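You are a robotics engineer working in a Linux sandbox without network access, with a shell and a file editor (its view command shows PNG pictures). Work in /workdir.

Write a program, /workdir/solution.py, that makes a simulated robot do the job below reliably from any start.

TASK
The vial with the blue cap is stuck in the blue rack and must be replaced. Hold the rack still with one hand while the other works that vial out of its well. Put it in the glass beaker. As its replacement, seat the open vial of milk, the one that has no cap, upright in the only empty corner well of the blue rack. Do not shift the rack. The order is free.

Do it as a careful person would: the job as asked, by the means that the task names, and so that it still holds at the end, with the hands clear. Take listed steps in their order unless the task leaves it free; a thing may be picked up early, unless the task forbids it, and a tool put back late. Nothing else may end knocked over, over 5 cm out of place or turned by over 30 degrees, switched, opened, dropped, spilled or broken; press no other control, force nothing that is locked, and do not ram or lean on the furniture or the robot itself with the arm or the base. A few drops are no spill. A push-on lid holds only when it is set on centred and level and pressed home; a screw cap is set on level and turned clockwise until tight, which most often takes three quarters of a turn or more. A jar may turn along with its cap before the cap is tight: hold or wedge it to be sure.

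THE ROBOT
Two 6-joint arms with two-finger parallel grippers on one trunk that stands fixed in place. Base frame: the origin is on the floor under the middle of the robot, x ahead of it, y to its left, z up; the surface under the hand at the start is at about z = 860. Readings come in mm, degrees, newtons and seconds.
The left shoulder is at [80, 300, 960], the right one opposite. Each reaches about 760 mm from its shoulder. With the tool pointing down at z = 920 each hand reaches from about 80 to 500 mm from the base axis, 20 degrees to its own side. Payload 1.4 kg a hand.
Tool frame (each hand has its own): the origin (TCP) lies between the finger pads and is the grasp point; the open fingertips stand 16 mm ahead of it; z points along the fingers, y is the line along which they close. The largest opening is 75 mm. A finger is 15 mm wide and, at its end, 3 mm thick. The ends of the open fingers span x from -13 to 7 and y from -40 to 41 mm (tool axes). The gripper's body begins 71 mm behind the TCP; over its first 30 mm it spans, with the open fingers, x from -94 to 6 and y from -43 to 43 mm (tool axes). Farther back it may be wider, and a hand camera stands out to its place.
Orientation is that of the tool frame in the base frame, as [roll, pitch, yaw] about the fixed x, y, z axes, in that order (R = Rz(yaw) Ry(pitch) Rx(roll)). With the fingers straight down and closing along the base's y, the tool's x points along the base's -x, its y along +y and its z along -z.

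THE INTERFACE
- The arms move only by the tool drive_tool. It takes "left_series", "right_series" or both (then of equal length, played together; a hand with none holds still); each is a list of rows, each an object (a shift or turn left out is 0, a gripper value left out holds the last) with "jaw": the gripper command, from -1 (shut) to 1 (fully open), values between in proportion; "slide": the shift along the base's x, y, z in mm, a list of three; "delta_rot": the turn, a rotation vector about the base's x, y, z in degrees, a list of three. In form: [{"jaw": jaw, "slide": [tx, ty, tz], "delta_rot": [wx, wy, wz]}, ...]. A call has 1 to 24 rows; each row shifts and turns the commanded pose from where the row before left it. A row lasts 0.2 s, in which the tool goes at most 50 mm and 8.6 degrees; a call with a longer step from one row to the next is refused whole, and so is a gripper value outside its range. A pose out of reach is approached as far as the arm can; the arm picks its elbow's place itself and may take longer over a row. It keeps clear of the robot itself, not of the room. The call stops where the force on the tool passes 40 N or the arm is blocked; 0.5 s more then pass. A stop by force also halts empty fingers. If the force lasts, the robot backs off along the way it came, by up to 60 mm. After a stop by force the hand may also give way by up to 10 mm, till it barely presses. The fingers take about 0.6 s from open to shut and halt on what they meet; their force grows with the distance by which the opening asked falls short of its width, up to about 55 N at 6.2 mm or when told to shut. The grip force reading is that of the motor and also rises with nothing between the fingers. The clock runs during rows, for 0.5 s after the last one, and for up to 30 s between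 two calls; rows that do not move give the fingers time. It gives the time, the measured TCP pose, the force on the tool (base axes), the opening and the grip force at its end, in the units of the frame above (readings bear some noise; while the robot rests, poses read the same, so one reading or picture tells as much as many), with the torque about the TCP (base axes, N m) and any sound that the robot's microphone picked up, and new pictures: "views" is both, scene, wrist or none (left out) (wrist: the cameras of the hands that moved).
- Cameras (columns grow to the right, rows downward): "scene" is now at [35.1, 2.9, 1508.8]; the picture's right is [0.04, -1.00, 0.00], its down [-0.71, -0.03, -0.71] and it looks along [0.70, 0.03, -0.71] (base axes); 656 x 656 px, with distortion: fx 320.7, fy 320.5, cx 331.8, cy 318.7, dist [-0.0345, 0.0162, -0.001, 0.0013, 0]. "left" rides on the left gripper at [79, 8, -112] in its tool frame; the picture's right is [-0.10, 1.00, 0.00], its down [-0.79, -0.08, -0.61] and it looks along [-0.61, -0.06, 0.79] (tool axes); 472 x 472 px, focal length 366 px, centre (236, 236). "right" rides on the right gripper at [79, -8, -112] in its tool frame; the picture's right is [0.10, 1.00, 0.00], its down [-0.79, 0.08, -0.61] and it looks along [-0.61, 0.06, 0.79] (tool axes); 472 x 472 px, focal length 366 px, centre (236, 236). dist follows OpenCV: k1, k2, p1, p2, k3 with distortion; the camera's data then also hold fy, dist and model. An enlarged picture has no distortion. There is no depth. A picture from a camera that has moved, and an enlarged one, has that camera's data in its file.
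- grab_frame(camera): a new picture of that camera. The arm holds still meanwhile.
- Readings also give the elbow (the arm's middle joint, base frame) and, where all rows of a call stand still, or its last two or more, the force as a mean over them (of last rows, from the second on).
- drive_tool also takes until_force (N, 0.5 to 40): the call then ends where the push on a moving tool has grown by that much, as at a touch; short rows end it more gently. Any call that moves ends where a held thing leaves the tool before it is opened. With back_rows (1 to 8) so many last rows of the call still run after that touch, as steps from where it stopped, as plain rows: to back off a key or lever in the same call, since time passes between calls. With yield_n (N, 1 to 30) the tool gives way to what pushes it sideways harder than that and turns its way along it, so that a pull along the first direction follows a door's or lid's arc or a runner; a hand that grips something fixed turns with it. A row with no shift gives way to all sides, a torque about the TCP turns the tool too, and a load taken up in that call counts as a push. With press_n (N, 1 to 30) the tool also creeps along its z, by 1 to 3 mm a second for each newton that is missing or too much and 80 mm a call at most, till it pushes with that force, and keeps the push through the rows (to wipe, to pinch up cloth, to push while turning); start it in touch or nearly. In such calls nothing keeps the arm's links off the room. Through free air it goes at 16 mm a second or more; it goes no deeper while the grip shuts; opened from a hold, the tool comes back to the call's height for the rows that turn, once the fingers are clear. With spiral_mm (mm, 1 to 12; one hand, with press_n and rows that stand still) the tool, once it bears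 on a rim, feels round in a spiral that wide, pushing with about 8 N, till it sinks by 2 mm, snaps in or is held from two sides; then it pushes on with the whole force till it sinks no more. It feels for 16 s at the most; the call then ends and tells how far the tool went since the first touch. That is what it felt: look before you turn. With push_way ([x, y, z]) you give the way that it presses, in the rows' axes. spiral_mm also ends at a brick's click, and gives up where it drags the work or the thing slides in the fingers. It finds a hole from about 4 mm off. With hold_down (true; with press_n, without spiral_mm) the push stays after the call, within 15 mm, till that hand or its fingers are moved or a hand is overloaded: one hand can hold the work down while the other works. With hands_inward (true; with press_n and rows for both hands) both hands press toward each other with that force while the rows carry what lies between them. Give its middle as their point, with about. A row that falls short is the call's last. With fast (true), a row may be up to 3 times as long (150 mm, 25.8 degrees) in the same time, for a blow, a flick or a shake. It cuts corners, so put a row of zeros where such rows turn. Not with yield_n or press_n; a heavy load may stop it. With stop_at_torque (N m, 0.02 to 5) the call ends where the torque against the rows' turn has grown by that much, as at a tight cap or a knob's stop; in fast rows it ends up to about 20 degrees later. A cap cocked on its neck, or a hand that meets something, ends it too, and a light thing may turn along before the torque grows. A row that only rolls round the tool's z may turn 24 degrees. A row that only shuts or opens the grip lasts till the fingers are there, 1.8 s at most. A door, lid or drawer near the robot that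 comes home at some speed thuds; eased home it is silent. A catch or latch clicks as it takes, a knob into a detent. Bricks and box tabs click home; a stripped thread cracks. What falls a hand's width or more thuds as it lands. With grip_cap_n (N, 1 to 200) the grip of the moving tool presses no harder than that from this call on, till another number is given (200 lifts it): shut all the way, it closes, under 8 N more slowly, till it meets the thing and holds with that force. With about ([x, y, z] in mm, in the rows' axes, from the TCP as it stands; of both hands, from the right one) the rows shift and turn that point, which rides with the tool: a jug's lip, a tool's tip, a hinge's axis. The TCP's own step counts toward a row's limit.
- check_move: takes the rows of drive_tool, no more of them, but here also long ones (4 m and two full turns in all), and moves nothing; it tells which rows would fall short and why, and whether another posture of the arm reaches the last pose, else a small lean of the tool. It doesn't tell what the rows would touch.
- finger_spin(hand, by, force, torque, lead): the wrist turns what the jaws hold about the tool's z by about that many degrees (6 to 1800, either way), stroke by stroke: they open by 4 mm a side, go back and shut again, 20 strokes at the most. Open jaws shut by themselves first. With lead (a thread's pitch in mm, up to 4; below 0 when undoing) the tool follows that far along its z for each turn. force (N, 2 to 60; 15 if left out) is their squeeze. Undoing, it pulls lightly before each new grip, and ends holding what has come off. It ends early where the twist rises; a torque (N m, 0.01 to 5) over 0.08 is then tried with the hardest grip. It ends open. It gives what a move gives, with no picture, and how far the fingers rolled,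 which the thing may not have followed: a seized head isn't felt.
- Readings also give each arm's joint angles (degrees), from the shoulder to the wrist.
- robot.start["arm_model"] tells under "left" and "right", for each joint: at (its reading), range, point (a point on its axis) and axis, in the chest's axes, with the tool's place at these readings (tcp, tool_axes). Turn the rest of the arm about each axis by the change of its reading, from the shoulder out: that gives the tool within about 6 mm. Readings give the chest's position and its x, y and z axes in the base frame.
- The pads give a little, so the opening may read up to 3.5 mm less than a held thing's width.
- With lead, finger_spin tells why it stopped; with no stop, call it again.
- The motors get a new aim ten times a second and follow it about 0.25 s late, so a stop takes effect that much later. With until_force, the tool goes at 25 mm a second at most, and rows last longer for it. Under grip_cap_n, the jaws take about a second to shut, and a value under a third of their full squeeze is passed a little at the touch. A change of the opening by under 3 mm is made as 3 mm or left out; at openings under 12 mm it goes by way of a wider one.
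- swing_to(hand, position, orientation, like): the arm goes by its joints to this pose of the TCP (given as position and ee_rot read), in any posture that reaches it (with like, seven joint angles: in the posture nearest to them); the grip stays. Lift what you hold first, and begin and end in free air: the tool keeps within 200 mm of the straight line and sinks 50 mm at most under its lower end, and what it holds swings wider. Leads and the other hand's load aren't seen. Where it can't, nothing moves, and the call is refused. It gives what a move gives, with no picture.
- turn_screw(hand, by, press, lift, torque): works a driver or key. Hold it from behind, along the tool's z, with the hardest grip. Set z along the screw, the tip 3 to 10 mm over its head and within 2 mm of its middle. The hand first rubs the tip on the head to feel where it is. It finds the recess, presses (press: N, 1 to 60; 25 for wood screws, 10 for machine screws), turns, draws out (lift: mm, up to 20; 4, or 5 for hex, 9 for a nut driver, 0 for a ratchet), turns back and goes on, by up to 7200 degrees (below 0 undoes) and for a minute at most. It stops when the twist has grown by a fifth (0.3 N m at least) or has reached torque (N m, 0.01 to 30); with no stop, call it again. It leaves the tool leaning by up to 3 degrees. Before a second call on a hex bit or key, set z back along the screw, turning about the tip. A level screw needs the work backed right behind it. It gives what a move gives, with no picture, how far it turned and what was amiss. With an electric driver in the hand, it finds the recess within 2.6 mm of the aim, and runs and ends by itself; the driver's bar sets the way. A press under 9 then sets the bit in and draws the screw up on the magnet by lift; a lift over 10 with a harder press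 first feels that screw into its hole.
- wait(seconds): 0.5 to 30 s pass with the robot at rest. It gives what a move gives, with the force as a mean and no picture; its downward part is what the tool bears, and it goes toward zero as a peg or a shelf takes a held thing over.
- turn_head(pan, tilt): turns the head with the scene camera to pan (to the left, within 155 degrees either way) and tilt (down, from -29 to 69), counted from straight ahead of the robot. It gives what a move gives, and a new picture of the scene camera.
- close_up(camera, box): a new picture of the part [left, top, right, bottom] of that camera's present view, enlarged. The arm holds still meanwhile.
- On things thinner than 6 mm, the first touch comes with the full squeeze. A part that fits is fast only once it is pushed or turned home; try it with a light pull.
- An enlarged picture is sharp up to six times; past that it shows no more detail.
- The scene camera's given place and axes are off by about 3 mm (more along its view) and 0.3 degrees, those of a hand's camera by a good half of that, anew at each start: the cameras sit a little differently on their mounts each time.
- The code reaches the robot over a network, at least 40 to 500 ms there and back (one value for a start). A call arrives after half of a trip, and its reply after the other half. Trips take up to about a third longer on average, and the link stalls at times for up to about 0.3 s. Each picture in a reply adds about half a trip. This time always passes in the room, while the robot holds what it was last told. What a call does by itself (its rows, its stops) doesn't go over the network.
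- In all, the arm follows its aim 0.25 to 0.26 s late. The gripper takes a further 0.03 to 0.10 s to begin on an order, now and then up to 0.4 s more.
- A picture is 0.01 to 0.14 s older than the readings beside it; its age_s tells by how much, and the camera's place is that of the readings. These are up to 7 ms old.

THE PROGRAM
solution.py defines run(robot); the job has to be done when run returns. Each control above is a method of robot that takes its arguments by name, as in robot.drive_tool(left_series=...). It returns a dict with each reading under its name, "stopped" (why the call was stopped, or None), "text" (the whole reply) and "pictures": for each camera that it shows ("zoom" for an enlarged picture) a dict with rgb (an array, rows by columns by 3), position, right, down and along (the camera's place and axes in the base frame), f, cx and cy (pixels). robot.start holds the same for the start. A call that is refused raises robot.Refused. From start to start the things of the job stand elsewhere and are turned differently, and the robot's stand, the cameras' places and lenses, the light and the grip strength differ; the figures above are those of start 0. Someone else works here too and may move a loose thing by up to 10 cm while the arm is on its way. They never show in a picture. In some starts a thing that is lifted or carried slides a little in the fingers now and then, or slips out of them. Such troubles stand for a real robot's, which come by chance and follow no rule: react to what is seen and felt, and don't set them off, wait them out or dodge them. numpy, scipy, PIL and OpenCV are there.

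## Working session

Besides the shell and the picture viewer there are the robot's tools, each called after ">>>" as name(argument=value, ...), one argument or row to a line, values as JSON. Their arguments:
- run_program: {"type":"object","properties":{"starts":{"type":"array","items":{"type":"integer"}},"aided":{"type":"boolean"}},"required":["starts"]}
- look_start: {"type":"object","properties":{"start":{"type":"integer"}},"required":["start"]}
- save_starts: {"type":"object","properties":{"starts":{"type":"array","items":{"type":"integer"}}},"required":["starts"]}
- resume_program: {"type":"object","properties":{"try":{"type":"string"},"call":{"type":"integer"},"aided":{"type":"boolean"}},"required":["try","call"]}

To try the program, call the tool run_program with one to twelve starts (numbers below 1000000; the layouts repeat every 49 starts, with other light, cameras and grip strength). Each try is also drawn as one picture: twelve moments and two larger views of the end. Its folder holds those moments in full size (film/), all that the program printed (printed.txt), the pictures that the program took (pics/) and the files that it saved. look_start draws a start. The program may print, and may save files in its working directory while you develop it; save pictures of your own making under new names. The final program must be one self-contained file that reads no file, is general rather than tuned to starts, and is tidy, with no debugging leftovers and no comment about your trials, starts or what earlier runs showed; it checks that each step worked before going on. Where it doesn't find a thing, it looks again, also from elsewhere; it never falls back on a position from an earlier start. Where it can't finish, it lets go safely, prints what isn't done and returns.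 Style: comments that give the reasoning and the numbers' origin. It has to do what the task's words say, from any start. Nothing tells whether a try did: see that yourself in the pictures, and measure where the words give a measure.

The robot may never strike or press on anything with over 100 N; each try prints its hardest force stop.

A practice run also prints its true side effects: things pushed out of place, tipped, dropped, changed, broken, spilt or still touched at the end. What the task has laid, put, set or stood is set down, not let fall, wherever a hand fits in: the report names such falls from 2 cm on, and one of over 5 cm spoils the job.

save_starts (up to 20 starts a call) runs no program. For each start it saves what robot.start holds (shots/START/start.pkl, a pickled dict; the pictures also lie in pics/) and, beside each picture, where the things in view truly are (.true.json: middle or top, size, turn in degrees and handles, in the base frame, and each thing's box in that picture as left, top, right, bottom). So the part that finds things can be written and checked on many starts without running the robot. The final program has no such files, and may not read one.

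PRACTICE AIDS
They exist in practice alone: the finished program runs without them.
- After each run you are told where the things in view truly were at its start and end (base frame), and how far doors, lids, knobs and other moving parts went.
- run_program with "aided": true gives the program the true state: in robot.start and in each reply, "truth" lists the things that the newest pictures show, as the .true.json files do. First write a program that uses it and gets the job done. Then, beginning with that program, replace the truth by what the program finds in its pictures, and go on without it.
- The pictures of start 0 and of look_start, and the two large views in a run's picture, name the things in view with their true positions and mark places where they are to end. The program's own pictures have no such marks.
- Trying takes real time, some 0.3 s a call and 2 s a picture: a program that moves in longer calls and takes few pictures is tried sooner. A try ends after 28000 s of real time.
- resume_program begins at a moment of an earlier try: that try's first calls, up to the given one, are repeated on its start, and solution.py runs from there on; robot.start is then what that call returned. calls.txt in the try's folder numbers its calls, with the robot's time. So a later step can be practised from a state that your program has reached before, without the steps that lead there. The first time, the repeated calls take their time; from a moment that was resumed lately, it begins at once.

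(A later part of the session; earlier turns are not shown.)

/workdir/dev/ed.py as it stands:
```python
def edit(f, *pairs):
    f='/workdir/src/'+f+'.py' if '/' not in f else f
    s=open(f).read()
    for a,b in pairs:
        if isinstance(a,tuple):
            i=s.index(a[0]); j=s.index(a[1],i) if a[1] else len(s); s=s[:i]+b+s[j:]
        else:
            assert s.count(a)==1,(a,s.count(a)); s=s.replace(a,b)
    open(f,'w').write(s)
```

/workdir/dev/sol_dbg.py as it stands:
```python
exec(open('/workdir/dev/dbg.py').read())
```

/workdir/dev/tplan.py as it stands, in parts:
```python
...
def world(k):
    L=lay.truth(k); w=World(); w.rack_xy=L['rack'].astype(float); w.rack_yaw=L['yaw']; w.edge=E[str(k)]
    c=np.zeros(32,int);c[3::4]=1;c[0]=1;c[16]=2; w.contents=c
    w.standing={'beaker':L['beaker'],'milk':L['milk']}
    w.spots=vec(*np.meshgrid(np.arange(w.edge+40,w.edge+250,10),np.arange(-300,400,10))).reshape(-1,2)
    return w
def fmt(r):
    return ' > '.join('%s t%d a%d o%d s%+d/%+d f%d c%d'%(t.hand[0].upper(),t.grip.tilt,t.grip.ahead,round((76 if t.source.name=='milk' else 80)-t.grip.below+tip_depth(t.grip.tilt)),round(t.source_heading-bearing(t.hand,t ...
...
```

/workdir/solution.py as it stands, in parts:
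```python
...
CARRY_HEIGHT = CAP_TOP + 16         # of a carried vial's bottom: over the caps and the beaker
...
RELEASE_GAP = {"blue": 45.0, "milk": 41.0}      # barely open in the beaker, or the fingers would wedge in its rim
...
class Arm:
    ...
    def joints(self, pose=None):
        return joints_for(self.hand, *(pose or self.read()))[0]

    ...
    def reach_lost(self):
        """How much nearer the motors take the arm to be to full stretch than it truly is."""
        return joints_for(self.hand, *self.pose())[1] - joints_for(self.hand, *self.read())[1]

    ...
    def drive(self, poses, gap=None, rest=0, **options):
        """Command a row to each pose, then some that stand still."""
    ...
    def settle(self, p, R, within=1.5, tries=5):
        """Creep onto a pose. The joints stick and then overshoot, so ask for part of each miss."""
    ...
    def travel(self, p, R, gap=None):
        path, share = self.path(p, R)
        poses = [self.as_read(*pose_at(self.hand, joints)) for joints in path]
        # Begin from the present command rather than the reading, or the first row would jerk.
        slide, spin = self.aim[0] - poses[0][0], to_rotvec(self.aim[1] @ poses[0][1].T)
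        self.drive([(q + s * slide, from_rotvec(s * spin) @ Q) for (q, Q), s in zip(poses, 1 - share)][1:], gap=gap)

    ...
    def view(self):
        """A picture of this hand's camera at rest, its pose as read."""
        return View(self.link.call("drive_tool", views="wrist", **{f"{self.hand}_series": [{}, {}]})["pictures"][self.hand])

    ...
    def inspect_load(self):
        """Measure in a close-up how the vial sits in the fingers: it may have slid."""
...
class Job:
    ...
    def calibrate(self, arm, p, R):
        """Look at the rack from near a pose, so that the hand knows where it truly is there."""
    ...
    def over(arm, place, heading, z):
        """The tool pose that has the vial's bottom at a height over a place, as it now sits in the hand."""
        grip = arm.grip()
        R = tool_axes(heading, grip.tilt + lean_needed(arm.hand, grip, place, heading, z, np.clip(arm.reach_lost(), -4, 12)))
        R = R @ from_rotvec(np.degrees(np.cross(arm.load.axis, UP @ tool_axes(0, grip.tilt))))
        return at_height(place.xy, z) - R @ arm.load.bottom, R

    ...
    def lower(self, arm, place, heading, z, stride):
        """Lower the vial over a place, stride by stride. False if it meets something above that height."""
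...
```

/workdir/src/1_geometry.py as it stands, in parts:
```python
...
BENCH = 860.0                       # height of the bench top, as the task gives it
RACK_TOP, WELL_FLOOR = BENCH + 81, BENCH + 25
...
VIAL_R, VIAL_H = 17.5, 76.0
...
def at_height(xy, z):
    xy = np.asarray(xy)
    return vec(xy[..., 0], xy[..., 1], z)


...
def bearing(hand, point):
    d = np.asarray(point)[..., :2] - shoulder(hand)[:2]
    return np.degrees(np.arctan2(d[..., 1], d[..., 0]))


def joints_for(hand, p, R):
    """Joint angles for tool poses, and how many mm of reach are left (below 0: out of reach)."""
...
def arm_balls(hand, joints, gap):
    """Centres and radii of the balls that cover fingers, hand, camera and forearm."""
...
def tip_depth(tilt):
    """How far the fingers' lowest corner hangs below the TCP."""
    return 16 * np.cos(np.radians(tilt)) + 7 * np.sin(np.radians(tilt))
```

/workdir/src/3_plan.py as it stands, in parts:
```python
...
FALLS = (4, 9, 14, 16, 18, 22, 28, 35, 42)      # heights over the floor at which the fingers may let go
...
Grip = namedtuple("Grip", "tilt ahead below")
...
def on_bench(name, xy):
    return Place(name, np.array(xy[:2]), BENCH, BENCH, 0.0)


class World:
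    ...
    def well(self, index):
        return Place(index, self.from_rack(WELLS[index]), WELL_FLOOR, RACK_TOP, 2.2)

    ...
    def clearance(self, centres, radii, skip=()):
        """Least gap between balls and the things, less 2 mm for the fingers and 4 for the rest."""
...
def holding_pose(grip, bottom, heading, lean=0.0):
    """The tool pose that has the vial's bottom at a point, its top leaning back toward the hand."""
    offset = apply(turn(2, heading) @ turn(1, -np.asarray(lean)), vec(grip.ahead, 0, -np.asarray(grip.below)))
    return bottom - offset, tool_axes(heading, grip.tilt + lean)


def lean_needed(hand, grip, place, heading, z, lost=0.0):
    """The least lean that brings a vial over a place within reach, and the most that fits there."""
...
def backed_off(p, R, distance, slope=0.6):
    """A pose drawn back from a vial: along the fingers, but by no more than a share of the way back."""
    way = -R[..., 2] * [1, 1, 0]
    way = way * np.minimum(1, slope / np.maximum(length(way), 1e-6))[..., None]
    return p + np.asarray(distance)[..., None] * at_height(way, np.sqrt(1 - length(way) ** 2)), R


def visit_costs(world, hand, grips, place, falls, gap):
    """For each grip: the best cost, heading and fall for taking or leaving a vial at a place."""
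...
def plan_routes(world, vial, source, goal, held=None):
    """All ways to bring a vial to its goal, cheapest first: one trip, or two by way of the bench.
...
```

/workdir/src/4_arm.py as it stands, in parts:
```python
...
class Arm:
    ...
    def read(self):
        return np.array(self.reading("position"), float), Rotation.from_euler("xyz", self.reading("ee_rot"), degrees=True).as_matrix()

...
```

>>> run_program(
  starts=[200,201,202,203,204,205,206,207,208,209],
)

```text
start 200: the program ran to its end; ended at 289 s after 170 calls; force stops 0; side effects: none; picture: runs/041_start200/film.png
truly, at the start (base frame, mm): sample rack middle [526.0, 285.0, 903.0], turned -101.0 degrees; lab beaker middle [623.0, -88.0, 907.0], turned -116.0 degrees; spare vial middle [539.0, -120.0, 898.0], turned 20.0 degrees; tray 5 rack front left well top [429.0, 139.0, 885.0], turned -101.0 degrees; vial cap middle [454.0, 275.0, 958.0], turned -11.0 degrees; sample vial middle [590.0, 250.0, 923.0], turned -11.0 degrees; sample vial middle [581.0, 204.0, 923.0], turned -11.0 degrees; sample vial middle [598.0, 295.0, 923.0], turned -11.0 degrees; vial cap middle [590.0, 250.0, 958.0], turned -11.0 degrees; vial cap middle [581.0, 204.0, 958.0], turned -11.0 degrees; vial cap middle [598.0, 295.0, 958.0], turned -11.0 degrees; sample vial middle [573.0, 159.0, 923.0], turned -11.0 degrees; sample vial middle [607.0, 340.0, 923.0], turned -11.0 degrees; vial cap middle [573.0, 159.0, 958.0], turned -11.0 degrees; vial cap middle [607.0, 340.0, 958.0], turned -11.0 degrees; sample vial middle [564.0, 114.0, 923.0], turned -11.0 degrees
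truly, at the end (base frame, mm): sample rack middle [526.0, 285.0, 903.0], turned -101.0 degrees; spare vial middle [627.0, -90.0, 902.0], turned -64.0 degrees; lab beaker middle [624.0, -90.0, 907.0], turned -117.0 degrees; spare vial middle [426.0, 140.0, 923.0], turned 50.0 degrees; vial cap middle [488.0, 456.0, 958.0], turned -11.0 degrees; sample vial middle [488.0, 456.0, 923.0], turned -11.0 degrees; vial cap middle [623.0, 431.0, 958.0], turned -11.0 degrees; vial cap middle [615.0, 385.0, 958.0], turned -11.0 degrees; vial cap middle [607.0, 340.0, 958.0], turned -11.0 degrees; sample vial middle [623.0, 431.0, 923.0], turned -11.0 degrees; sample vial middle [615.0, 385.0, 923.0], turned -11.0 degrees; vial cap middle [598.0, 295.0, 958.0], turned -11.0 degrees; sample vial middle [607.0, 340.0, 923.0], turned -11.0 degrees; sample vial middle [598.0, 295.0, 923.0], turned -11.0 degrees; vial cap middle [590.0, 250.0, 958.0], turned -11.0 degrees; sample vial middle [590.0, 250.0, 923.0], turned -11.0 degrees
truly, parts that move: right bench drawer slides from 0 (shut) to 360 (open) mm: 0 at the start, 0 to 0 on the way, 0 at the end; mixer switch turns from 0 (shut) to 60 (open) degrees: 0 at the start, 0 to 0 on the way, 0 at the end; mixer cup slides from 0 (shut) to 4 (open) mm: -0 at the start, -0 to -0 on the way, -0 at the end
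Done: both vials are seen in their places.

start 201: the program ran to its end; ended at 273 s after 165 calls; force stops 0; side effects: none; picture: runs/041_start201/film.png
truly, at the start (base frame, mm): sample rack middle [711.0, 167.0, 903.0], turned 180.0 degrees; lab beaker middle [571.0, -247.0, 907.0], turned -126.0 degrees; spare vial middle [507.0, -89.0, 898.0], turned 70.0 degrees; sample vial middle [550.0, 99.0, 923.0], turned -90.0 degrees; vial cap middle [550.0, 99.0, 958.0], turned -90.0 degrees; vial cap middle [596.0, 99.0, 958.0], turned -90.0 degrees; vial cap middle [688.0, 236.0, 958.0], turned -90.0 degrees; vial cap middle [642.0, 98.0, 958.0], turned -90.0 degrees; right bench drawer middle [602.0, -63.0, 718.0], slid to 0.0 (shut 0.0, open 360.0); vial cap middle [688.0, 98.0, 958.0], turned -90.0 degrees; mixer switch middle [748.0, -140.0, 896.0], turned to 0.0 degrees (shut 0.0, open 60.0); count button middle [778.0, 345.0, 932.0], slid to -0.0 (shut 0.0, open 3.0); vial cap middle [734.0, 98.0, 958.0], turned -90.0 degrees; right bay front latch middle [742.0, 525.0, 984.0], turned to 90.0 degrees (shut 0.0, open 90.0); vortex mixer plug middle [828.0, -368.0, 935.0], turned 180.0 degrees; vial cap middle [780.0, 98.0, 958.0], turned -90.0 degrees
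truly, at the end (base frame, mm): sample rack middle [711.0, 167.0, 903.0], turned 180.0 degrees; lab beaker middle [571.0, -247.0, 907.0], turned -126.0 degrees; spare vial middle [550.0, 238.0, 923.0], turned 106.0 degrees; vial cap middle [573.0, -248.0, 937.0], turned -149.0 degrees
truly, parts that move: right bench drawer slides from 0 (shut) to 360 (open) mm: 0 at the start, 0 to 0 on the way, 0 at the end; mixer switch turns from 0 (shut) to 60 (open) degrees: 0 at the start, 0 to 0 on the way, 0 at the end; count button slides from 0 (shut) to 3 (open) mm: -0 at the start, -0 to -0 on the way, -0 at the end; right bay front latch turns from 0 (shut) to 90 (open) degrees: 90 at the start, 90 to 90 on the way, 90 at the end; mixer cup slides from 0 (shut) to 4 (open) mm: -0 at the start, -0 to -0 on the way, -0 at the end
Done: both vials are seen in their places.

start 202: the program ran to its end; ended at 322 s after 189 calls; force stops 0; side effects: none; picture: runs/041_start202/film.png
truly, at the start (base frame, mm): sample rack middle [713.0, 125.0, 903.0], turned 170.0 degrees; spare vial middle [702.0, 197.0, 923.0], turned -99.0 degrees; lab beaker middle [600.0, -318.0, 907.0], turned -137.0 degrees; spare vial middle [481.0, -144.0, 898.0], turned -115.0 degrees; sample vial middle [543.0, 84.0, 923.0], turned -99.0 degrees; vial cap middle [543.0, 84.0, 958.0], turned -99.0 degrees; vial cap middle [588.0, 76.0, 958.0], turned -99.0 degrees; right bench drawer middle [602.0, -113.0, 718.0], slid to 0.0 (shut 0.0, open 360.0); vial cap middle [702.0, 197.0, 958.0], turned -99.0 degrees; vial cap middle [634.0, 68.0, 958.0], turned -99.0 degrees; mixer switch middle [748.0, -190.0, 896.0], turned to 0.0 degrees (shut 0.0, open 60.0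); vial cap middle [679.0, 61.0, 958.0], turned -99.0 degrees; count button middle [778.0, 295.0, 932.0], slid to -0.0 (shut 0.0, open 3.0); right bay front latch middle [742.0, 475.0, 984.0], turned to 90.0 degrees (shut 0.0, open 90.0); middle bench drawer middle [602.0, 600.0, 718.0], slid to 0.0 (shut 0.0, open 360.0); vial cap middle [724.0, 53.0, 958.0], turned -99.0 degrees
truly, at the end (base frame, mm): sample rack middle [713.0, 125.0, 903.0], turned 170.0 degrees; lab beaker middle [601.0, -319.0, 907.0], turned -137.0 degrees; spare vial middle [567.0, 219.0, 923.0], turned -76.0 degrees; vial cap middle [604.0, -320.0, 937.0], turned -146.0 degrees
truly, parts that move: right bench drawer slides from 0 (shut) to 360 (open) mm: 0 at the start, 0 to 0 on the way, 0 at the end; mixer switch turns from 0 (shut) to 60 (open) degrees: 0 at the start, 0 to 0 on the way, 0 at the end; count button slides from 0 (shut) to 3 (open) mm: -0 at the start, -0 to -0 on the way, -0 at the end; right bay front latch turns from 0 (shut) to 90 (open) degrees: 90 at the start, 90 to 90 on the way, 90 at the end; middle bench drawer slides from 0 (shut) to 360 (open) mm: 0 at the start, 0 to 0 on the way, 0 at the end; mixer cup slides from 0 (shut) to 4 (open) mm: -0 at the start, -0 to -0 on the way, -0 at the end
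Done: both vials are seen in their places.

start 203: the program ran to its end; ended at 207 s after 126 calls; force stops 0; side effects: none; picture: runs/041_start203/film.png
truly, at the start (base frame, mm): sample rack middle [557.0, 199.0, 903.0], turned -93.0 degrees; lab beaker middle [685.0, -290.0, 907.0], turned -58.0 degrees; spare vial middle [583.0, -105.0, 898.0], turned -67.0 degrees; vial cap middle [487.0, 180.0, 958.0], turned -3.0 degrees; sample vial middle [630.0, 264.0, 923.0], turned -3.0 degrees; sample vial middle [633.0, 310.0, 923.0], turned -3.0 degrees; sample vial middle [627.0, 218.0, 923.0], turned -3.0 degrees; vial cap middle [630.0, 264.0, 958.0], turned -3.0 degrees; vial cap middle [633.0, 310.0, 958.0], turned -3.0 degrees; sample vial middle [635.0, 356.0, 923.0], turned -3.0 degrees; vial cap middle [627.0, 218.0, 958.0], turned -3.0 degrees; vial cap middle [635.0, 356.0, 958.0], turned -3.0 degrees; sample vial middle [625.0, 172.0, 923.0], turned -3.0 degrees; vial cap middle [625.0, 172.0, 958.0], turned -3.0 degrees; right bench drawer middle [602.0, -63.0, 718.0], slid to 0.0 (shut 0.0, open 360.0); sample vial middle [622.0, 126.0, 923.0], turned -3.0 degrees
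truly, at the end (base frame, mm): sample rack middle [557.0, 199.0, 903.0], turned -93.0 degrees; lab beaker middle [681.0, -292.0, 907.0], turned -59.0 degrees; spare vial middle [477.0, 43.0, 923.0], turned -48.0 degrees; vial cap middle [497.0, 364.0, 958.0], turned -3.0 degrees; sample vial middle [497.0, 364.0, 923.0], turned -3.0 degrees; vial cap middle [635.0, 356.0, 958.0], turned -3.0 degrees; sample vial middle [635.0, 356.0, 923.0], turned -3.0 degrees; vial cap middle [633.0, 310.0, 958.0], turned -3.0 degrees; sample vial middle [633.0, 310.0, 923.0], turned -3.0 degrees; vial cap middle [630.0, 264.0, 958.0], turned -3.0 degrees; vial cap middle [677.0, -295.0, 937.0], turned -63.0 degrees; sample vial middle [630.0, 264.0, 923.0], turned -3.0 degrees
truly, parts that move: right bench drawer slides from 0 (shut) to 360 (open) mm: 0 at the start, 0 to 0 on the way, 0 at the end; mixer switch turns from 0 (shut) to 60 (open) degrees: 0 at the start, 0 to 0 on the way, 0 at the end; mixer cup slides from 0 (shut) to 4 (open) mm: -0 at the start, -0 to -0 on the way, -0 at the end; kitchen scale tare button slides from 0 (shut) to 2 (open) mm: -0 at the start, -0 to -0 on the way, -0 at the end
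Done: both vials are seen in their places.

start 204: the program ran to its end; ended at 237 s after 124 calls; force stops 0; side effects: none; picture: runs/041_start204/film.png
truly, at the start (base frame, mm): sample rack middle [556.0, 228.0, 903.0], turned -25.0 degrees; lab beaker middle [619.0, -242.0, 907.0], turned -88.0 degrees; spare vial middle [506.0, -92.0, 898.0], turned -180.0 degrees; vial cap middle [438.0, 358.0, 958.0], turned 65.0 degrees; sample vial middle [438.0, 358.0, 923.0], turned 65.0 degrees; vial cap middle [381.0, 232.0, 958.0], turned 65.0 degrees; vial cap middle [480.0, 339.0, 958.0], turned 65.0 degrees; sample vial middle [381.0, 232.0, 923.0], turned 65.0 degrees; sample vial middle [480.0, 339.0, 923.0], turned 65.0 degrees; vial cap middle [522.0, 319.0, 958.0], turned 65.0 degrees; sample vial middle [522.0, 319.0, 923.0], turned 65.0 degrees; mixer switch middle [698.0, -90.0, 896.0], turned to 0.0 degrees (shut 0.0, open 60.0); right bench drawer middle [552.0, -13.0, 718.0], slid to 0.0 (shut 0.0, open 360.0); vial cap middle [564.0, 300.0, 958.0], turned 65.0 degrees; sample vial middle [564.0, 300.0, 923.0], turned 65.0 degrees; vortex mixer plug middle [778.0, -318.0, 935.0], turned 180.0 degrees
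truly, at the end (base frame, mm): sample rack middle [556.0, 228.0, 903.0], turned -25.0 degrees; lab beaker middle [619.0, -242.0, 907.0], turned -88.0 degrees; spare vial middle [674.0, 97.0, 923.0], turned -146.0 degrees; vial cap middle [438.0, 358.0, 958.0], turned 65.0 degrees; sample vial middle [438.0, 358.0, 923.0], turned 65.0 degrees; vial cap middle [480.0, 339.0, 958.0], turned 65.0 degrees; sample vial middle [480.0, 339.0, 923.0], turned 65.0 degrees; vial cap middle [381.0, 232.0, 958.0], turned 65.0 degrees; vial cap middle [522.0, 319.0, 958.0], turned 65.0 degrees; sample vial middle [381.0, 232.0, 923.0], turned 65.0 degrees; sample vial middle [522.0, 319.0, 923.0], turned 65.0 degrees; vial cap middle [564.0, 300.0, 958.0], turned 65.0 degrees; sample vial middle [564.0, 300.0, 923.0], turned 65.0 degrees; vial cap middle [606.0, 281.0, 958.0], turned 65.0 degrees; sample vial middle [606.0, 281.0, 923.0], turned 65.0 degrees; right bay front latch middle [692.0, 575.0, 984.0], turned to 90.0 degrees (shut 0.0, open 90.0)
truly, parts that move: mixer switch turns from 0 (shut) to 60 (open) degrees: 0 at the start, 0 to 0 on the way, 0 at the end; right bench drawer slides from 0 (shut) to 360 (open) mm: 0 at the start, 0 to 0 on the way, 0 at the end; right bay front latch turns from 0 (shut) to 90 (open) degrees: 90 at the start, 90 to 90 on the way, 90 at the end; mixer cup slides from 0 (shut) to 4 (open) mm: -0 at the start, -0 to -0 on the way, -0 at the end
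Done: both vials are seen in their places.

start 205: the program ran to its end; ended at 255 s after 130 calls; force stops 0; side effects: none; picture: runs/041_start205/film.png
truly, at the start (base frame, mm): sample rack middle [498.0, 207.0, 903.0], turned -73.0 degrees; lab beaker middle [457.0, -96.0, 907.0], turned 162.0 degrees; spare vial middle [505.0, -285.0, 898.0], turned 151.0 degrees; vial cap middle [386.0, 341.0, 958.0], turned 17.0 degrees; sample vial middle [386.0, 341.0, 923.0], turned 17.0 degrees; mixer switch middle [648.0, -140.0, 896.0], turned to 0.0 degrees (shut 0.0, open 60.0); vial cap middle [518.0, 381.0, 958.0], turned 17.0 degrees; right bench drawer middle [502.0, -63.0, 718.0], slid to 0.0 (shut 0.0, open 360.0); sample vial middle [518.0, 381.0, 923.0], turned 17.0 degrees; vial cap middle [531.0, 337.0, 958.0], turned 17.0 degrees; sample vial middle [531.0, 337.0, 923.0], turned 17.0 degrees; vortex mixer plug middle [728.0, -368.0, 935.0], turned 180.0 degrees; vortex mixer cord middle [743.0, -277.0, 870.0]; vial cap middle [544.0, 293.0, 958.0], turned 17.0 degrees; vial cap middle [439.0, 165.0, 958.0], turned 17.0 degrees; sample vial middle [544.0, 293.0, 923.0], turned 17.0 degrees
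truly, at the end (base frame, mm): sample rack middle [498.0, 207.0, 903.0], turned -73.0 degrees; lab beaker middle [457.0, -96.0, 907.0], turned 162.0 degrees; spare vial middle [476.0, 34.0, 923.0], turned -168.0 degrees; vial cap middle [386.0, 341.0, 958.0], turned 17.0 degrees; sample vial middle [386.0, 341.0, 923.0], turned 17.0 degrees; vial cap middle [518.0, 381.0, 958.0], turned 17.0 degrees; sample vial middle [518.0, 381.0, 923.0], turned 17.0 degrees; vial cap middle [531.0, 337.0, 958.0], turned 17.0 degrees; sample vial middle [531.0, 337.0, 923.0], turned 17.0 degrees; vial cap middle [544.0, 293.0, 958.0], turned 17.0 degrees; sample vial middle [544.0, 293.0, 923.0], turned 17.0 degrees; right bay front latch middle [642.0, 525.0, 984.0], turned to 90.0 degrees (shut 0.0, open 90.0); vial cap middle [557.0, 249.0, 958.0], turned 17.0 degrees; sample vial middle [557.0, 249.0, 923.0], turned 17.0 degrees; vial cap middle [571.0, 205.0, 958.0], turned 17.0 degrees; sample vial middle [571.0, 205.0, 923.0], turned 17.0 degrees
truly, parts that move: mixer switch turns from 0 (shut) to 60 (open) degrees: 0 at the start, 0 to 0 on the way, 0 at the end; right bench drawer slides from 0 (shut) to 360 (open) mm: 0 at the start, 0 to 0 on the way, 0 at the end; right bay front latch turns from 0 (shut) to 90 (open) degrees: 90 at the start, 90 to 90 on the way, 90 at the end; mixer cup slides from 0 (shut) to 4 (open) mm: -0 at the start, -0 to -0 on the way, -0 at the end
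Done: both vials are seen in their places.

start 206: the program ran to its end; ended at 285 s after 176 calls; force stops 0; side effects: none; picture: runs/041_start206/film.png
truly, at the start (base frame, mm): sample rack middle [542.0, 160.0, 903.0], turned 180.0 degrees; spare vial middle [519.0, 229.0, 923.0], turned -90.0 degrees; lab beaker middle [527.0, -261.0, 907.0], turned -175.0 degrees; spare vial middle [548.0, -54.0, 898.0], turned -30.0 degrees; vial cap middle [519.0, 229.0, 958.0], turned -90.0 degrees; sample vial middle [381.0, 91.0, 923.0], turned -90.0 degrees; vial cap middle [381.0, 91.0, 958.0], turned -90.0 degrees; vial cap middle [427.0, 91.0, 958.0], turned -90.0 degrees; vial cap middle [473.0, 91.0, 958.0], turned -90.0 degrees; middle bench drawer middle [552.0, 650.0, 718.0], slid to 0.0 (shut 0.0, open 360.0); right bay front latch middle [692.0, 525.0, 984.0], turned to 90.0 degrees (shut 0.0, open 90.0); vial cap middle [519.0, 91.0, 958.0], turned -90.0 degrees; count button middle [728.0, 345.0, 932.0], slid to -0.0 (shut 0.0, open 3.0); sample vial middle [703.0, 229.0, 923.0], turned -90.0 degrees; vial cap middle [565.0, 91.0, 958.0], turned -90.0 degrees; vial cap middle [703.0, 229.0, 958.0], turned -90.0 degrees
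truly, at the end (base frame, mm): sample rack middle [542.0, 160.0, 903.0], turned 180.0 degrees; lab beaker middle [527.0, -261.0, 907.0], turned -175.0 degrees; spare vial middle [382.0, 228.0, 923.0], turned -17.0 degrees; vial cap middle [526.0, -262.0, 937.0], turned -150.0 degrees; vial cap middle [381.0, 91.0, 958.0], turned -90.0 degrees; right bay front latch middle [692.0, 525.0, 984.0], turned to 90.0 degrees (shut 0.0, open 90.0); vial cap middle [427.0, 91.0, 958.0], turned -90.0 degrees; sample vial middle [381.0, 91.0, 923.0], turned -90.0 degrees; sample vial middle [427.0, 91.0, 923.0], turned -90.0 degrees; vial cap middle [473.0, 91.0, 958.0], turned -90.0 degrees; sample vial middle [473.0, 91.0, 923.0], turned -90.0 degrees
truly, parts that move: middle bench drawer slides from 0 (shut) to 360 (open) mm: 0 at the start, 0 to 0 on the way, 0 at the end; right bay front latch turns from 0 (shut) to 90 (open) degrees: 90 at the start, 90 to 90 on the way, 90 at the end; count button slides from 0 (shut) to 3 (open) mm: -0 at the start, -0 to -0 on the way, -0 at the end; right bench drawer slides from 0 (shut) to 360 (open) mm: 0 at the start, 0 to 0 on the way, 0 at the end; mixer switch turns from 0 (shut) to 60 (open) degrees: 0 at the start, 0 to 0 on the way, 0 at the end; mixer cup slides from 0 (shut) to 4 (open) mm: -0 at the start, -0 to -0 on the way, -0 at the end
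Done: both vials are seen in their places.

start 207: the program ran to its end; ended at 199 s after 121 calls; force stops 0; side effects: none; picture: runs/041_start207/film.png
truly, at the start (base frame, mm): sample rack middle [526.0, 164.0, 903.0], turned -93.0 degrees; lab beaker middle [521.0, -163.0, 907.0], turned -88.0 degrees; spare vial middle [439.0, -78.0, 898.0], turned 169.0 degrees; sample vial middle [465.0, 328.0, 923.0], turned -3.0 degrees; vial cap middle [465.0, 328.0, 958.0], turned -3.0 degrees; vial cap middle [456.0, 144.0, 958.0], turned -3.0 degrees; sample vial middle [600.0, 276.0, 923.0], turned -3.0 degrees; sample vial middle [603.0, 322.0, 923.0], turned -3.0 degrees; sample vial middle [598.0, 230.0, 923.0], turned -3.0 degrees; vial cap middle [600.0, 276.0, 958.0], turned -3.0 degrees; vial cap middle [603.0, 322.0, 958.0], turned -3.0 degrees; vial cap middle [598.0, 230.0, 958.0], turned -3.0 degrees; sample vial middle [596.0, 184.0, 923.0], turned -3.0 degrees; vial cap middle [596.0, 184.0, 958.0], turned -3.0 degrees; mixer switch middle [648.0, -90.0, 896.0], turned to 0.0 degrees (shut 0.0, open 60.0); sample vial middle [594.0, 138.0, 923.0], turned -3.0 degrees
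truly, at the end (base frame, mm): sample rack middle [526.0, 164.0, 903.0], turned -93.0 degrees; lab beaker middle [521.0, -163.0, 907.0], turned -88.0 degrees; spare vial middle [448.0, 7.0, 923.0], turned 177.0 degrees; vial cap middle [465.0, 328.0, 958.0], turned -3.0 degrees; sample vial middle [465.0, 328.0, 923.0], turned -3.0 degrees; vial cap middle [602.0, 322.0, 958.0], turned -3.0 degrees; right bay front latch middle [642.0, 575.0, 984.0], turned to 90.0 degrees (shut 0.0, open 90.0); sample vial middle [602.0, 322.0, 923.0], turned -3.0 degrees; vial cap middle [600.0, 276.0, 958.0], turned -3.0 degrees; sample vial middle [600.0, 276.0, 923.0], turned -3.0 degrees; vial cap middle [519.0, -162.0, 937.0], turned -44.0 degrees; vial cap middle [598.0, 230.0, 958.0], turned -3.0 degrees; count button middle [678.0, 395.0, 932.0], slid to -0.0 (shut 0.0, open 3.0); sample vial middle [598.0, 230.0, 923.0], turned -3.0 degrees; vial cap middle [596.0, 184.0, 958.0], turned -3.0 degrees; sample vial middle [596.0, 184.0, 923.0], turned -3.0 degrees
truly, parts that move: mixer switch turns from 0 (shut) to 60 (open) degrees: 0 at the start, 0 to 0 on the way, 0 at the end; right bench drawer slides from 0 (shut) to 360 (open) mm: 0 at the start, 0 to 0 on the way, 0 at the end; right bay front latch turns from 0 (shut) to 90 (open) degrees: 90 at the start, 90 to 90 on the way, 90 at the end; count button slides from 0 (shut) to 3 (open) mm: -0 at the start, -0 to -0 on the way, -0 at the end; mixer cup slides from 0 (shut) to 4 (open) mm: -0 at the start, -0 to -0 on the way, -0 at the end
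Done: both vials are seen in their places.

start 208: the program ran to its end; ended at 328 s after 182 calls; force stops 0; side effects: none; picture: runs/041_start208/film.png
truly, at the start (base frame, mm): sample rack middle [509.0, 150.0, 903.0], turned 103.0 degrees; lab beaker middle [600.0, -276.0, 907.0], turned -170.0 degrees; spare vial middle [498.0, -108.0, 898.0], turned -128.0 degrees; sample vial middle [406.0, 292.0, 923.0], turned -167.0 degrees; vial cap middle [406.0, 292.0, 958.0], turned -167.0 degrees; sample vial middle [416.0, 247.0, 923.0], turned -167.0 degrees; vial cap middle [416.0, 247.0, 958.0], turned -167.0 degrees; sample vial middle [426.0, 202.0, 923.0], turned -167.0 degrees; vial cap middle [426.0, 202.0, 958.0], turned -167.0 degrees; sample vial middle [437.0, 157.0, 923.0], turned -167.0 degrees; vial cap middle [437.0, 157.0, 958.0], turned -167.0 degrees; sample vial middle [477.0, -22.0, 923.0], turned -167.0 degrees; vial cap middle [477.0, -22.0, 958.0], turned -167.0 degrees; vial cap middle [571.0, 188.0, 958.0], turned -167.0 degrees; sample vial middle [447.0, 112.0, 923.0], turned -167.0 degrees; vial cap middle [447.0, 112.0, 958.0], turned -167.0 degrees
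truly, at the end (base frame, mm): sample rack middle [509.0, 150.0, 903.0], turned 103.0 degrees; lab beaker middle [600.0, -278.0, 907.0], turned -171.0 degrees; spare vial middle [540.0, 323.0, 923.0], turned -111.0 degrees; vial cap middle [406.0, 292.0, 958.0], turned -167.0 degrees; sample vial middle [406.0, 292.0, 923.0], turned -167.0 degrees; vial cap middle [416.0, 247.0, 958.0], turned -167.0 degrees; sample vial middle [416.0, 247.0, 923.0], turned -167.0 degrees; vial cap middle [426.0, 202.0, 958.0], turned -167.0 degrees; sample vial middle [426.0, 202.0, 923.0], turned -167.0 degrees; vial cap middle [437.0, 157.0, 958.0], turned -167.0 degrees; sample vial middle [437.0, 157.0, 923.0], turned -167.0 degrees; vial cap middle [601.0, -279.0, 937.0], turned 165.0 degrees; right bay front latch middle [692.0, 525.0, 984.0], turned to 90.0 degrees (shut 0.0, open 90.0); vial cap middle [447.0, 112.0, 958.0], turned -167.0 degrees; sample vial middle [447.0, 112.0, 923.0], turned -167.0 degrees
truly, parts that move: right bench drawer slides from 0 (shut) to 360 (open) mm: 0 at the start, 0 to 0 on the way, 0 at the end; mixer switch turns from 0 (shut) to 60 (open) degrees: 0 at the start, 0 to 0 on the way, 0 at the end; right bay front latch turns from 0 (shut) to 90 (open) degrees: 90 at the start, 90 to 90 on the way, 90 at the end; mixer cup slides from 0 (shut) to 4 (open) mm: -0 at the start, -0 to -0 on the way, -0 at the end; count button slides from 0 (shut) to 3 (open) mm: -0 at the start, -0 to -0 on the way, -0 at the end
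Done: both vials are seen in their places.

start 209: the program ran to its end; ended at 234 s after 126 calls; force stops 0; side effects: none; picture: runs/041_start209/film.png
truly, at the start (base frame, mm): sample rack middle [585.0, 127.0, 903.0], turned 19.0 degrees; lab beaker middle [575.0, -257.0, 907.0], turned -121.0 degrees; spare vial middle [429.0, -140.0, 898.0], turned 174.0 degrees; sample vial middle [410.0, 140.0, 923.0], turned 109.0 degrees; vial cap middle [454.0, 155.0, 958.0], turned 109.0 degrees; vial cap middle [410.0, 140.0, 958.0], turned 109.0 degrees; vial cap middle [497.0, 170.0, 958.0], turned 109.0 degrees; vial cap middle [541.0, 185.0, 958.0], turned 109.0 degrees; vial cap middle [584.0, 200.0, 958.0], turned 109.0 degrees; vial cap middle [628.0, 215.0, 958.0], turned 109.0 degrees; vial cap middle [671.0, 230.0, 958.0], turned 109.0 degrees; sample vial middle [455.0, 9.0, 923.0], turned 109.0 degrees; vial cap middle [455.0, 9.0, 958.0], turned 109.0 degrees; right bench drawer middle [552.0, -63.0, 718.0], slid to 0.0 (shut 0.0, open 360.0); vial cap middle [715.0, 245.0, 958.0], turned 109.0 degrees; vial cap middle [629.0, 69.0, 958.0], turned 109.0 degrees
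truly, at the end (base frame, mm): sample rack middle [585.0, 127.0, 903.0], turned 19.0 degrees; lab beaker middle [575.0, -258.0, 907.0], turned -120.0 degrees; spare vial middle [762.0, 114.0, 923.0], turned -137.0 degrees; vial cap middle [410.0, 140.0, 958.0], turned 109.0 degrees; vial cap middle [454.0, 155.0, 958.0], turned 109.0 degrees; vial cap middle [497.0, 170.0, 958.0], turned 109.0 degrees; sample vial middle [410.0, 140.0, 923.0], turned 109.0 degrees; vial cap middle [585.0, -258.0, 937.0], turned 71.0 degrees; vial cap middle [541.0, 185.0, 958.0], turned 109.0 degrees; right bay front latch middle [692.0, 525.0, 984.0], turned to 90.0 degrees (shut 0.0, open 90.0); vial cap middle [584.0, 200.0, 958.0], turned 109.0 degrees; vial cap middle [628.0, 215.0, 958.0], turned 109.0 degrees
truly, parts that move: right bench drawer slides from 0 (shut) to 360 (open) mm: 0 at the start, 0 to 0 on the way, 0 at the end; mixer switch turns from 0 (shut) to 60 (open) degrees: 0 at the start, 0 to 0 on the way, 0 at the end; right bay front latch turns from 0 (shut) to 90 (open) degrees: 90 at the start, 90 to 90 on the way, 90 at the end; mixer cup slides from 0 (shut) to 4 (open) mm: -0 at the start, -0 to -0 on the way, -0 at the end; kitchen scale tare button slides from 0 (shut) to 2 (open) mm: -0 at the start, -0 to -0 on the way, -0 at the end; count button slides from 0 (shut) to 3 (open) mm: -0 at the start, -0 to -0 on the way, -0 at the end
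Done: both vials are seen in their places.
```

```bash
cd /workdir; cp solution.py dev/fallback_041.py; cp -r src dev/src_041
```

```text
(no output)
```

View /workdir/runs/041_start209/film.png

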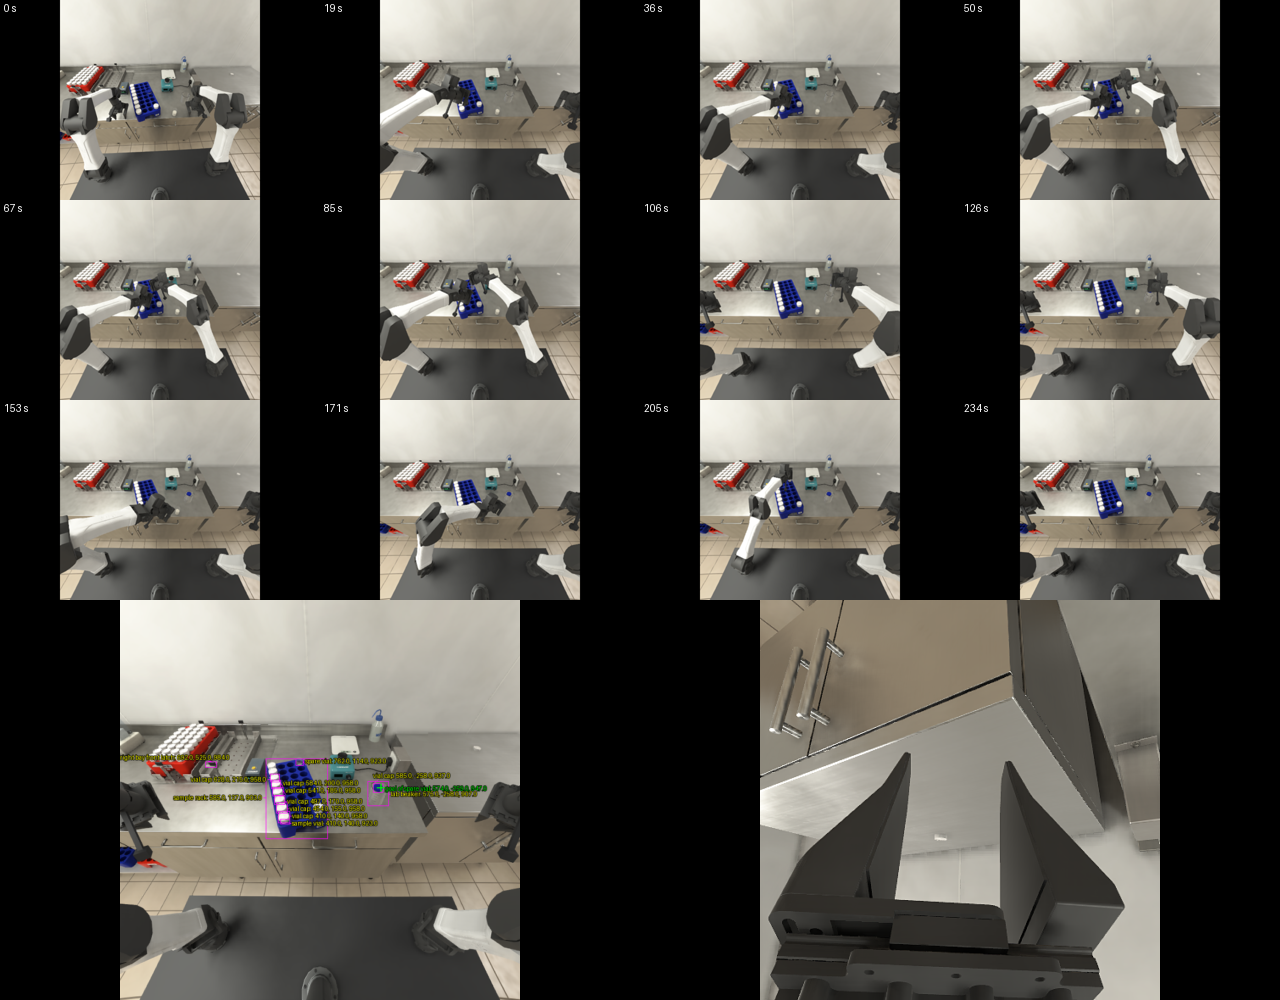

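```bash
cd /workdir/dev; cat > e1.py <<'E'
from ed import edit
edit('3_plan',
(("# A place where a vial can stand","# How a vial sits"),'''# A place where a vial can stand: its bottom's height there, the height of the rim round it, the
# sideways play for leaning the vial inside that rim, the most lean in the rim, and the falls allowed.
Place = namedtuple("Place", "name xy floor mouth play lean falls")
'''),
("BENCH, BENCH, 0.0)","BENCH, BENCH, 0.0, 0.0, (0,))"),
("""WELL_FLOOR, RACK_TOP, 2.2)
""","""WELL_FLOOR, RACK_TOP, 2.2, 12.0, FALLS)

    def brink(self, index):
        \"\"\"A well too far off to reach into: only a leaning vial's foot is set in it. Past 23 degrees it would not pass.\"\"\"
        return self.well(index)._replace(lean=20.0, falls=(48, 51, 54))
"""),
("BEAKER_RIM, 12.0)","BEAKER_RIM, 12.0, 12.0, FALLS)"),
("""    at_mouth = 12.0 if place.play else 0.0
""",""),
("VIAL_H))), at_mouth),","VIAL_H))), place.lean),"),
("np.minimum(at_mouth - 0.5 * depth, 28))","np.minimum(place.lean - 0.5 * depth, 28))"),
("[place.mouth - 12, place.mouth + 6] if place.play else []","[max(place.mouth - 12, place.floor + falls[0]), place.mouth + 6] if place.play else []"),
("some_grips, goal, FALLS,","some_grips, goal, goal.falls,"),
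("def grip_choices(vial):","def grip_choices(vial, goal):"),
("""else ((15, 19, 23, 27), VIAL_H)""","""else ((12, 15) if goal.lean > 12 else (15, 19, 23, 27), VIAL_H)"""),
("= grip_choices(vial)","= grip_choices(vial, goal)"),
)
E
python3 e1.py; cd ..; cat > dev/far3.py <<'E'
import sys
sys.argv=sys.argv[:1]
exec(open('/workdir/dev/tplan.py').read().split("if __name__")[0])
np.set_printoptions(precision=1,suppress=True,linewidth=200)
for k in (0,2,13):
    w=world(k); w.contents[16]=0; pl=w.brink(28)
    rs=plan_routes(w,'milk',on_bench('milk',w.standing['milk']),pl)
    print(k,fmt(rs[0]) if rs else 'NONE',flush=True)
    if rs:
        t=rs[0][-1]
        for z in (981,960,950,945,941,939,936,933):
            l=lean_needed('left',t.grip,pl,t.goal_heading,z); p,R=holding_pose(t.grip,at_height(pl.xy,z),t.goal_heading,l); j,s=joints_for('left',p,R)
            print('  ',z,'lean %.1f slack %.1f clear %.1f'%(l,s,w.clearance(*arm_balls('left',j,41),(28,))),j)
E
python3 dev/far3.py
```

```text
0 NONE
2 NONE
13 L t56 a10 o15 s+0/+10 f48 c114
   981 lean 16.2 slack 11.0 clear 30.0 [-18.1  54.2  23.7  30.3  12.5  -4.1]
   960 lean 14.4 slack 11.1 clear 30.0 [-17.9  55.9  23.8  30.4  12.3  -4.4]
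   950 lean 13.6 slack 11.2 clear 23.1 [-17.9  56.6  23.9  30.3  12.2  -4.6]
   945 lean 13.2 slack 11.2 clear 19.2 [-17.9  57.   23.9  30.3  12.1  -4.7]
   941 lean 12.9 slack 11.2 clear 16.1 [-17.8  57.4  23.9  30.3  12.1  -4.7]
   939 lean 12.8 slack 11.2 clear 14.6 [-17.8  57.5  24.   30.2  12.1  -4.8]
   936 lean 12.5 slack 11.2 clear 12.3 [-17.8  57.8  24.   30.2  12.   -4.8]
   933 lean 12.4 slack 11.6 clear 9.7 [-17.8  57.9  24.3  29.9  12.   -4.8]
```

```bash
cd /workdir; cat > dev/far4.py <<'E'
import sys
sys.argv=sys.argv[:1]
exec(open('/workdir/dev/tplan.py').read().split("if __name__")[0])
np.set_printoptions(precision=1,suppress=True,linewidth=200)
for k in (0,2):
    w=world(k); w.contents[16]=0; pl=w.brink(28); b=bearing('left',pl.xy)
    for g in (52,54,56,59):
      grip=Grip(g,8*np.sin(np.radians(g))+4,76-12+tip_depth(g)); line=''
      for z in (981,960,947,939,936,933):
            l=lean_needed('left',grip,pl,b,z); p,R=holding_pose(grip,at_height(pl.xy,z),b,l); j,s=joints_for('left',p,R)
            line+=' | %d l%.0f s%.1f c%.1f'%(z,l,s,w.clearance(*arm_balls('left',j,41),(28,)))
            if z==939: q=backed_off(p,R,25.0); j,s=joints_for('left',*q); line+=' (out s%.1f c%.1f)'%(s,w.clearance(*arm_balls('left',j,41),(28,)))
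      print(k,g,line)
    grips,gc=grip_choices('milk',pl)
    print('leave',np.sort(visit_costs(w,'left',grips,pl,pl.falls,41)[0])[:5], w.standing)
E
python3 dev/far4.py
```

```text
0 52  | 981 l26 s11.9 c23.4 | 960 l24 s11.8 c14.2 | 947 l23 s11.4 c4.6 | 939 l20 s0.7 c6.0 (out s7.9 c14.5) | 936 l20 s1.7 c3.0 | 933 l15 s-18.8 c7.6
0 54  | 981 l24 s11.9 c23.2 | 960 l23 s11.8 c13.4 | 947 l22 s11.9 c3.4 | 939 l20 s7.0 c0.7 (out s14.5 c12.4) | 936 l20 s7.9 c-2.3 | 933 l15 s-11.9 c5.1
0 56  | 981 l23 s11.9 c22.9 | 960 l21 s11.8 c12.5 | 947 l20 s11.9 c2.5 | 939 l20 s12.0 c-3.8 (out s19.7 c11.8) | 936 l20 s12.0 c-6.2 | 933 l15 s-5.4 c1.9
0 59  | 981 l21 s11.9 c22.7 | 960 l19 s11.9 c11.0 | 947 l18 s11.9 c1.0 | 939 l18 s11.9 c-5.3 (out s19.8 c13.7) | 936 l17 s11.9 c-7.7 | 933 l15 s4.0 c-4.4
leave [inf inf inf inf inf] {'beaker': array([514., -64.]), 'milk': array([ 530., -209.])}
2 52  | 981 l27 s12.0 c26.5 | 960 l25 s11.9 c10.9 | 947 l23 s7.0 c4.6 | 939 l20 s-3.7 c4.8 (out s3.6 c26.0) | 936 l20 s-2.7 c2.2 | 933 l15 s-23.2 c6.7
2 54  | 981 l25 s11.9 c25.8 | 960 l24 s11.9 c10.1 | 947 l23 s12.0 c0.0 | 939 l20 s2.6 c0.7 (out s10.1 c20.7) | 936 l20 s3.5 c-2.3 | 933 l15 s-16.3 c3.7
2 56  | 981 l24 s11.9 c25.0 | 960 l22 s11.9 c9.2 | 947 l21 s12.0 c-0.8 | 939 l20 s8.5 c-4.5 (out s16.4 c15.5) | 936 l20 s9.4 c-7.5 | 933 l15 s-9.8 c0.6
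2 59  | 981 l22 s12.0 c23.6 | 960 l20 s12.0 c7.7 | 947 l19 s12.0 c-2.3 | 939 l19 s12.0 c-8.6 (out s20.1 c11.4) | 936 l19 s12.0 c-11.0 | 933 l15 s-0.5 c-4.5
leave [inf inf inf inf inf] {'beaker': array([ 550., -121.]), 'milk': array([ 459., -215.])}
```

```bash
cd /workdir/dev; cat > e1.py <<'E'
from ed import edit
edit('3_plan',("falls=(48, 51, 54))","falls=(54,))"))
edit('5_job',
("""        routes = plan_routes(self.world, vial, source, goal, held)
""","""        routes = plan_routes(self.world, vial, source, goal, held)
        if not routes and vial == "milk":
            routes = plan_routes(self.world, vial, source, self.world.brink(self.corner), held)
"""),
("""    # The plan.
""",'''    def tip_in(self, arm, place, heading):
        self.calibrate(arm, *self.over(arm, place, heading, CARRY_HEIGHT))
        arm.inspect_load()
        arm.travel(*self.over(arm, place, heading, CARRY_HEIGHT))
        arm.view()  #DBG
        arm.inspect_load()
        arm.settle(*self.over(arm, place, heading, RACK_TOP + 24), within=3)
        arm.view()  #DBG
        arm.inspect_load()
        print(arm.grip(), place.xy, arm.reach_lost(), arm.joints())  #DBG
        arm.settle(*self.over(arm, place, heading, RACK_TOP + 12), within=1.5)
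        arm.view()  #DBG
        arm.inspect_load()
        self.lower(arm, place, heading, RACK_TOP - 2, 4)
        arm.view()  #DBG
        print(arm.grip(), place.xy, arm.reach_lost(), arm.joints())  #DBG
        arm.load = None
        arm.drive([], gap=RELEASE_GAP["milk"], rest=3)
        arm.view()  #DBG
        raise SystemError  #DBG

    # The plan.
'''),
("""if vial == "blue" else self.seat
""","""if vial == "blue" else self.seat
        leave = self.tip_in if trip.goal.lean > 12 else leave
"""),
('for vial in ("blue", "milk"):\n                for _','for vial in ORDER:\n                for _'),
("ATTEMPTS = 8 ","ORDER = ('milk', 'blue')  #DBG\nATTEMPTS = 8 "))
E
python3 e1.py; cd ..; python3 dev/far3.py; cp dev/sol_dbg.py solution.py
```

```text
0 R t40 a5 o15 s+0/+0 f0 c1 > L t54 a10 o12 s+0/+0 f54 c186
   981 lean 24.4 slack 11.9 clear 23.2 [-10.2  57.   24.6  20.    0.   -0. ]
   960 lean 22.7 slack 11.8 clear 13.4 [-10.2  58.7  24.6  20.1   0.   -0. ]
   950 lean 21.9 slack 11.9 clear 5.7 [-10.2  59.4  24.7  20.   -0.    0. ]
   945 lean 21.6 slack 12.0 clear 1.8 [-10.2  59.8  24.7  19.9  -0.    0. ]
   941 lean 20.0 slack 6.4 clear 2.7 [-10.2  62.9  18.1  25.1   0.   -0. ]
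   939 lean 20.0 slack 7.0 clear 0.7 [-10.2  62.7  18.9  24.4   0.   -0. ]
   936 lean 20.0 slack 7.9 clear -2.3 [-10.2  62.4  20.1  23.5   0.   -0. ]
   933 lean 15.4 slack -11.9 clear 5.1 [-10.2  71.    0.   39.7   0.   -0. ]
2 L t71 a11 o15 s+0/+30 f54 c191
   981 lean 26.4 slack 11.5 clear 0.2 [-25.   67.8  24.3 -11.8  40.    6.3]
   960 lean 24.5 slack 11.6 clear 0.7 [-24.8  69.   24.3 -10.4  40.    4.6]
   950 lean 23.6 slack 11.5 clear 0.9 [-24.7  69.6  24.3  -9.9  40.    3.9]
   945 lean 22.0 slack 9.2 clear 1.3 [-24.6  70.5  21.7  -6.1  39.9   2.5]
   941 lean 20.0 slack 5.6 clear 1.6 [-24.4  72.2  16.9  -0.4  39.8   0.8]
   939 lean 20.0 slack 5.9 clear 1.6 [-24.4  72.2  17.4  -0.9  39.8   0.8]
   936 lean 20.0 slack 6.4 clear 1.6 [-24.4  72.2  18.1  -1.6  39.8   0.8]
   933 lean 15.4 slack -4.4 clear 0.8 [-23.8  78.9   0.   15.8  39.1  -3. ]
13 L t68 a7 o15 s+0/+0 f54 c109
   981 lean 7.6 slack 11.8 clear 24.0 [-14.9  55.2  24.6  24.6   0.   -0. ]
   960 lean 5.8 slack 11.9 clear 12.8 [-14.9  56.9  24.6  24.7   0.   -0. ]
   950 lean 5.0 slack 11.9 clear 9.2 [-14.9  57.7  24.6  24.7   0.    0. ]
   945 lean 4.6 slack 11.9 clear 8.2 [-14.9  58.1  24.7  24.6   0.   -0. ]
   941 lean 4.3 slack 11.9 clear 7.7 [-14.9  58.4  24.7  24.6   0.    0. ]
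   939 lean 4.2 slack 11.9 clear 7.3 [-14.9  58.6  24.7  24.6  -0.    0. ]
   936 lean 3.9 slack 11.9 clear 4.9 [-14.9  58.8  24.7  24.5   0.    0. ]
   933 lean 3.7 slack 11.9 clear 2.5 [-14.9  59.1  24.7  24.5  -0.    0. ]
```

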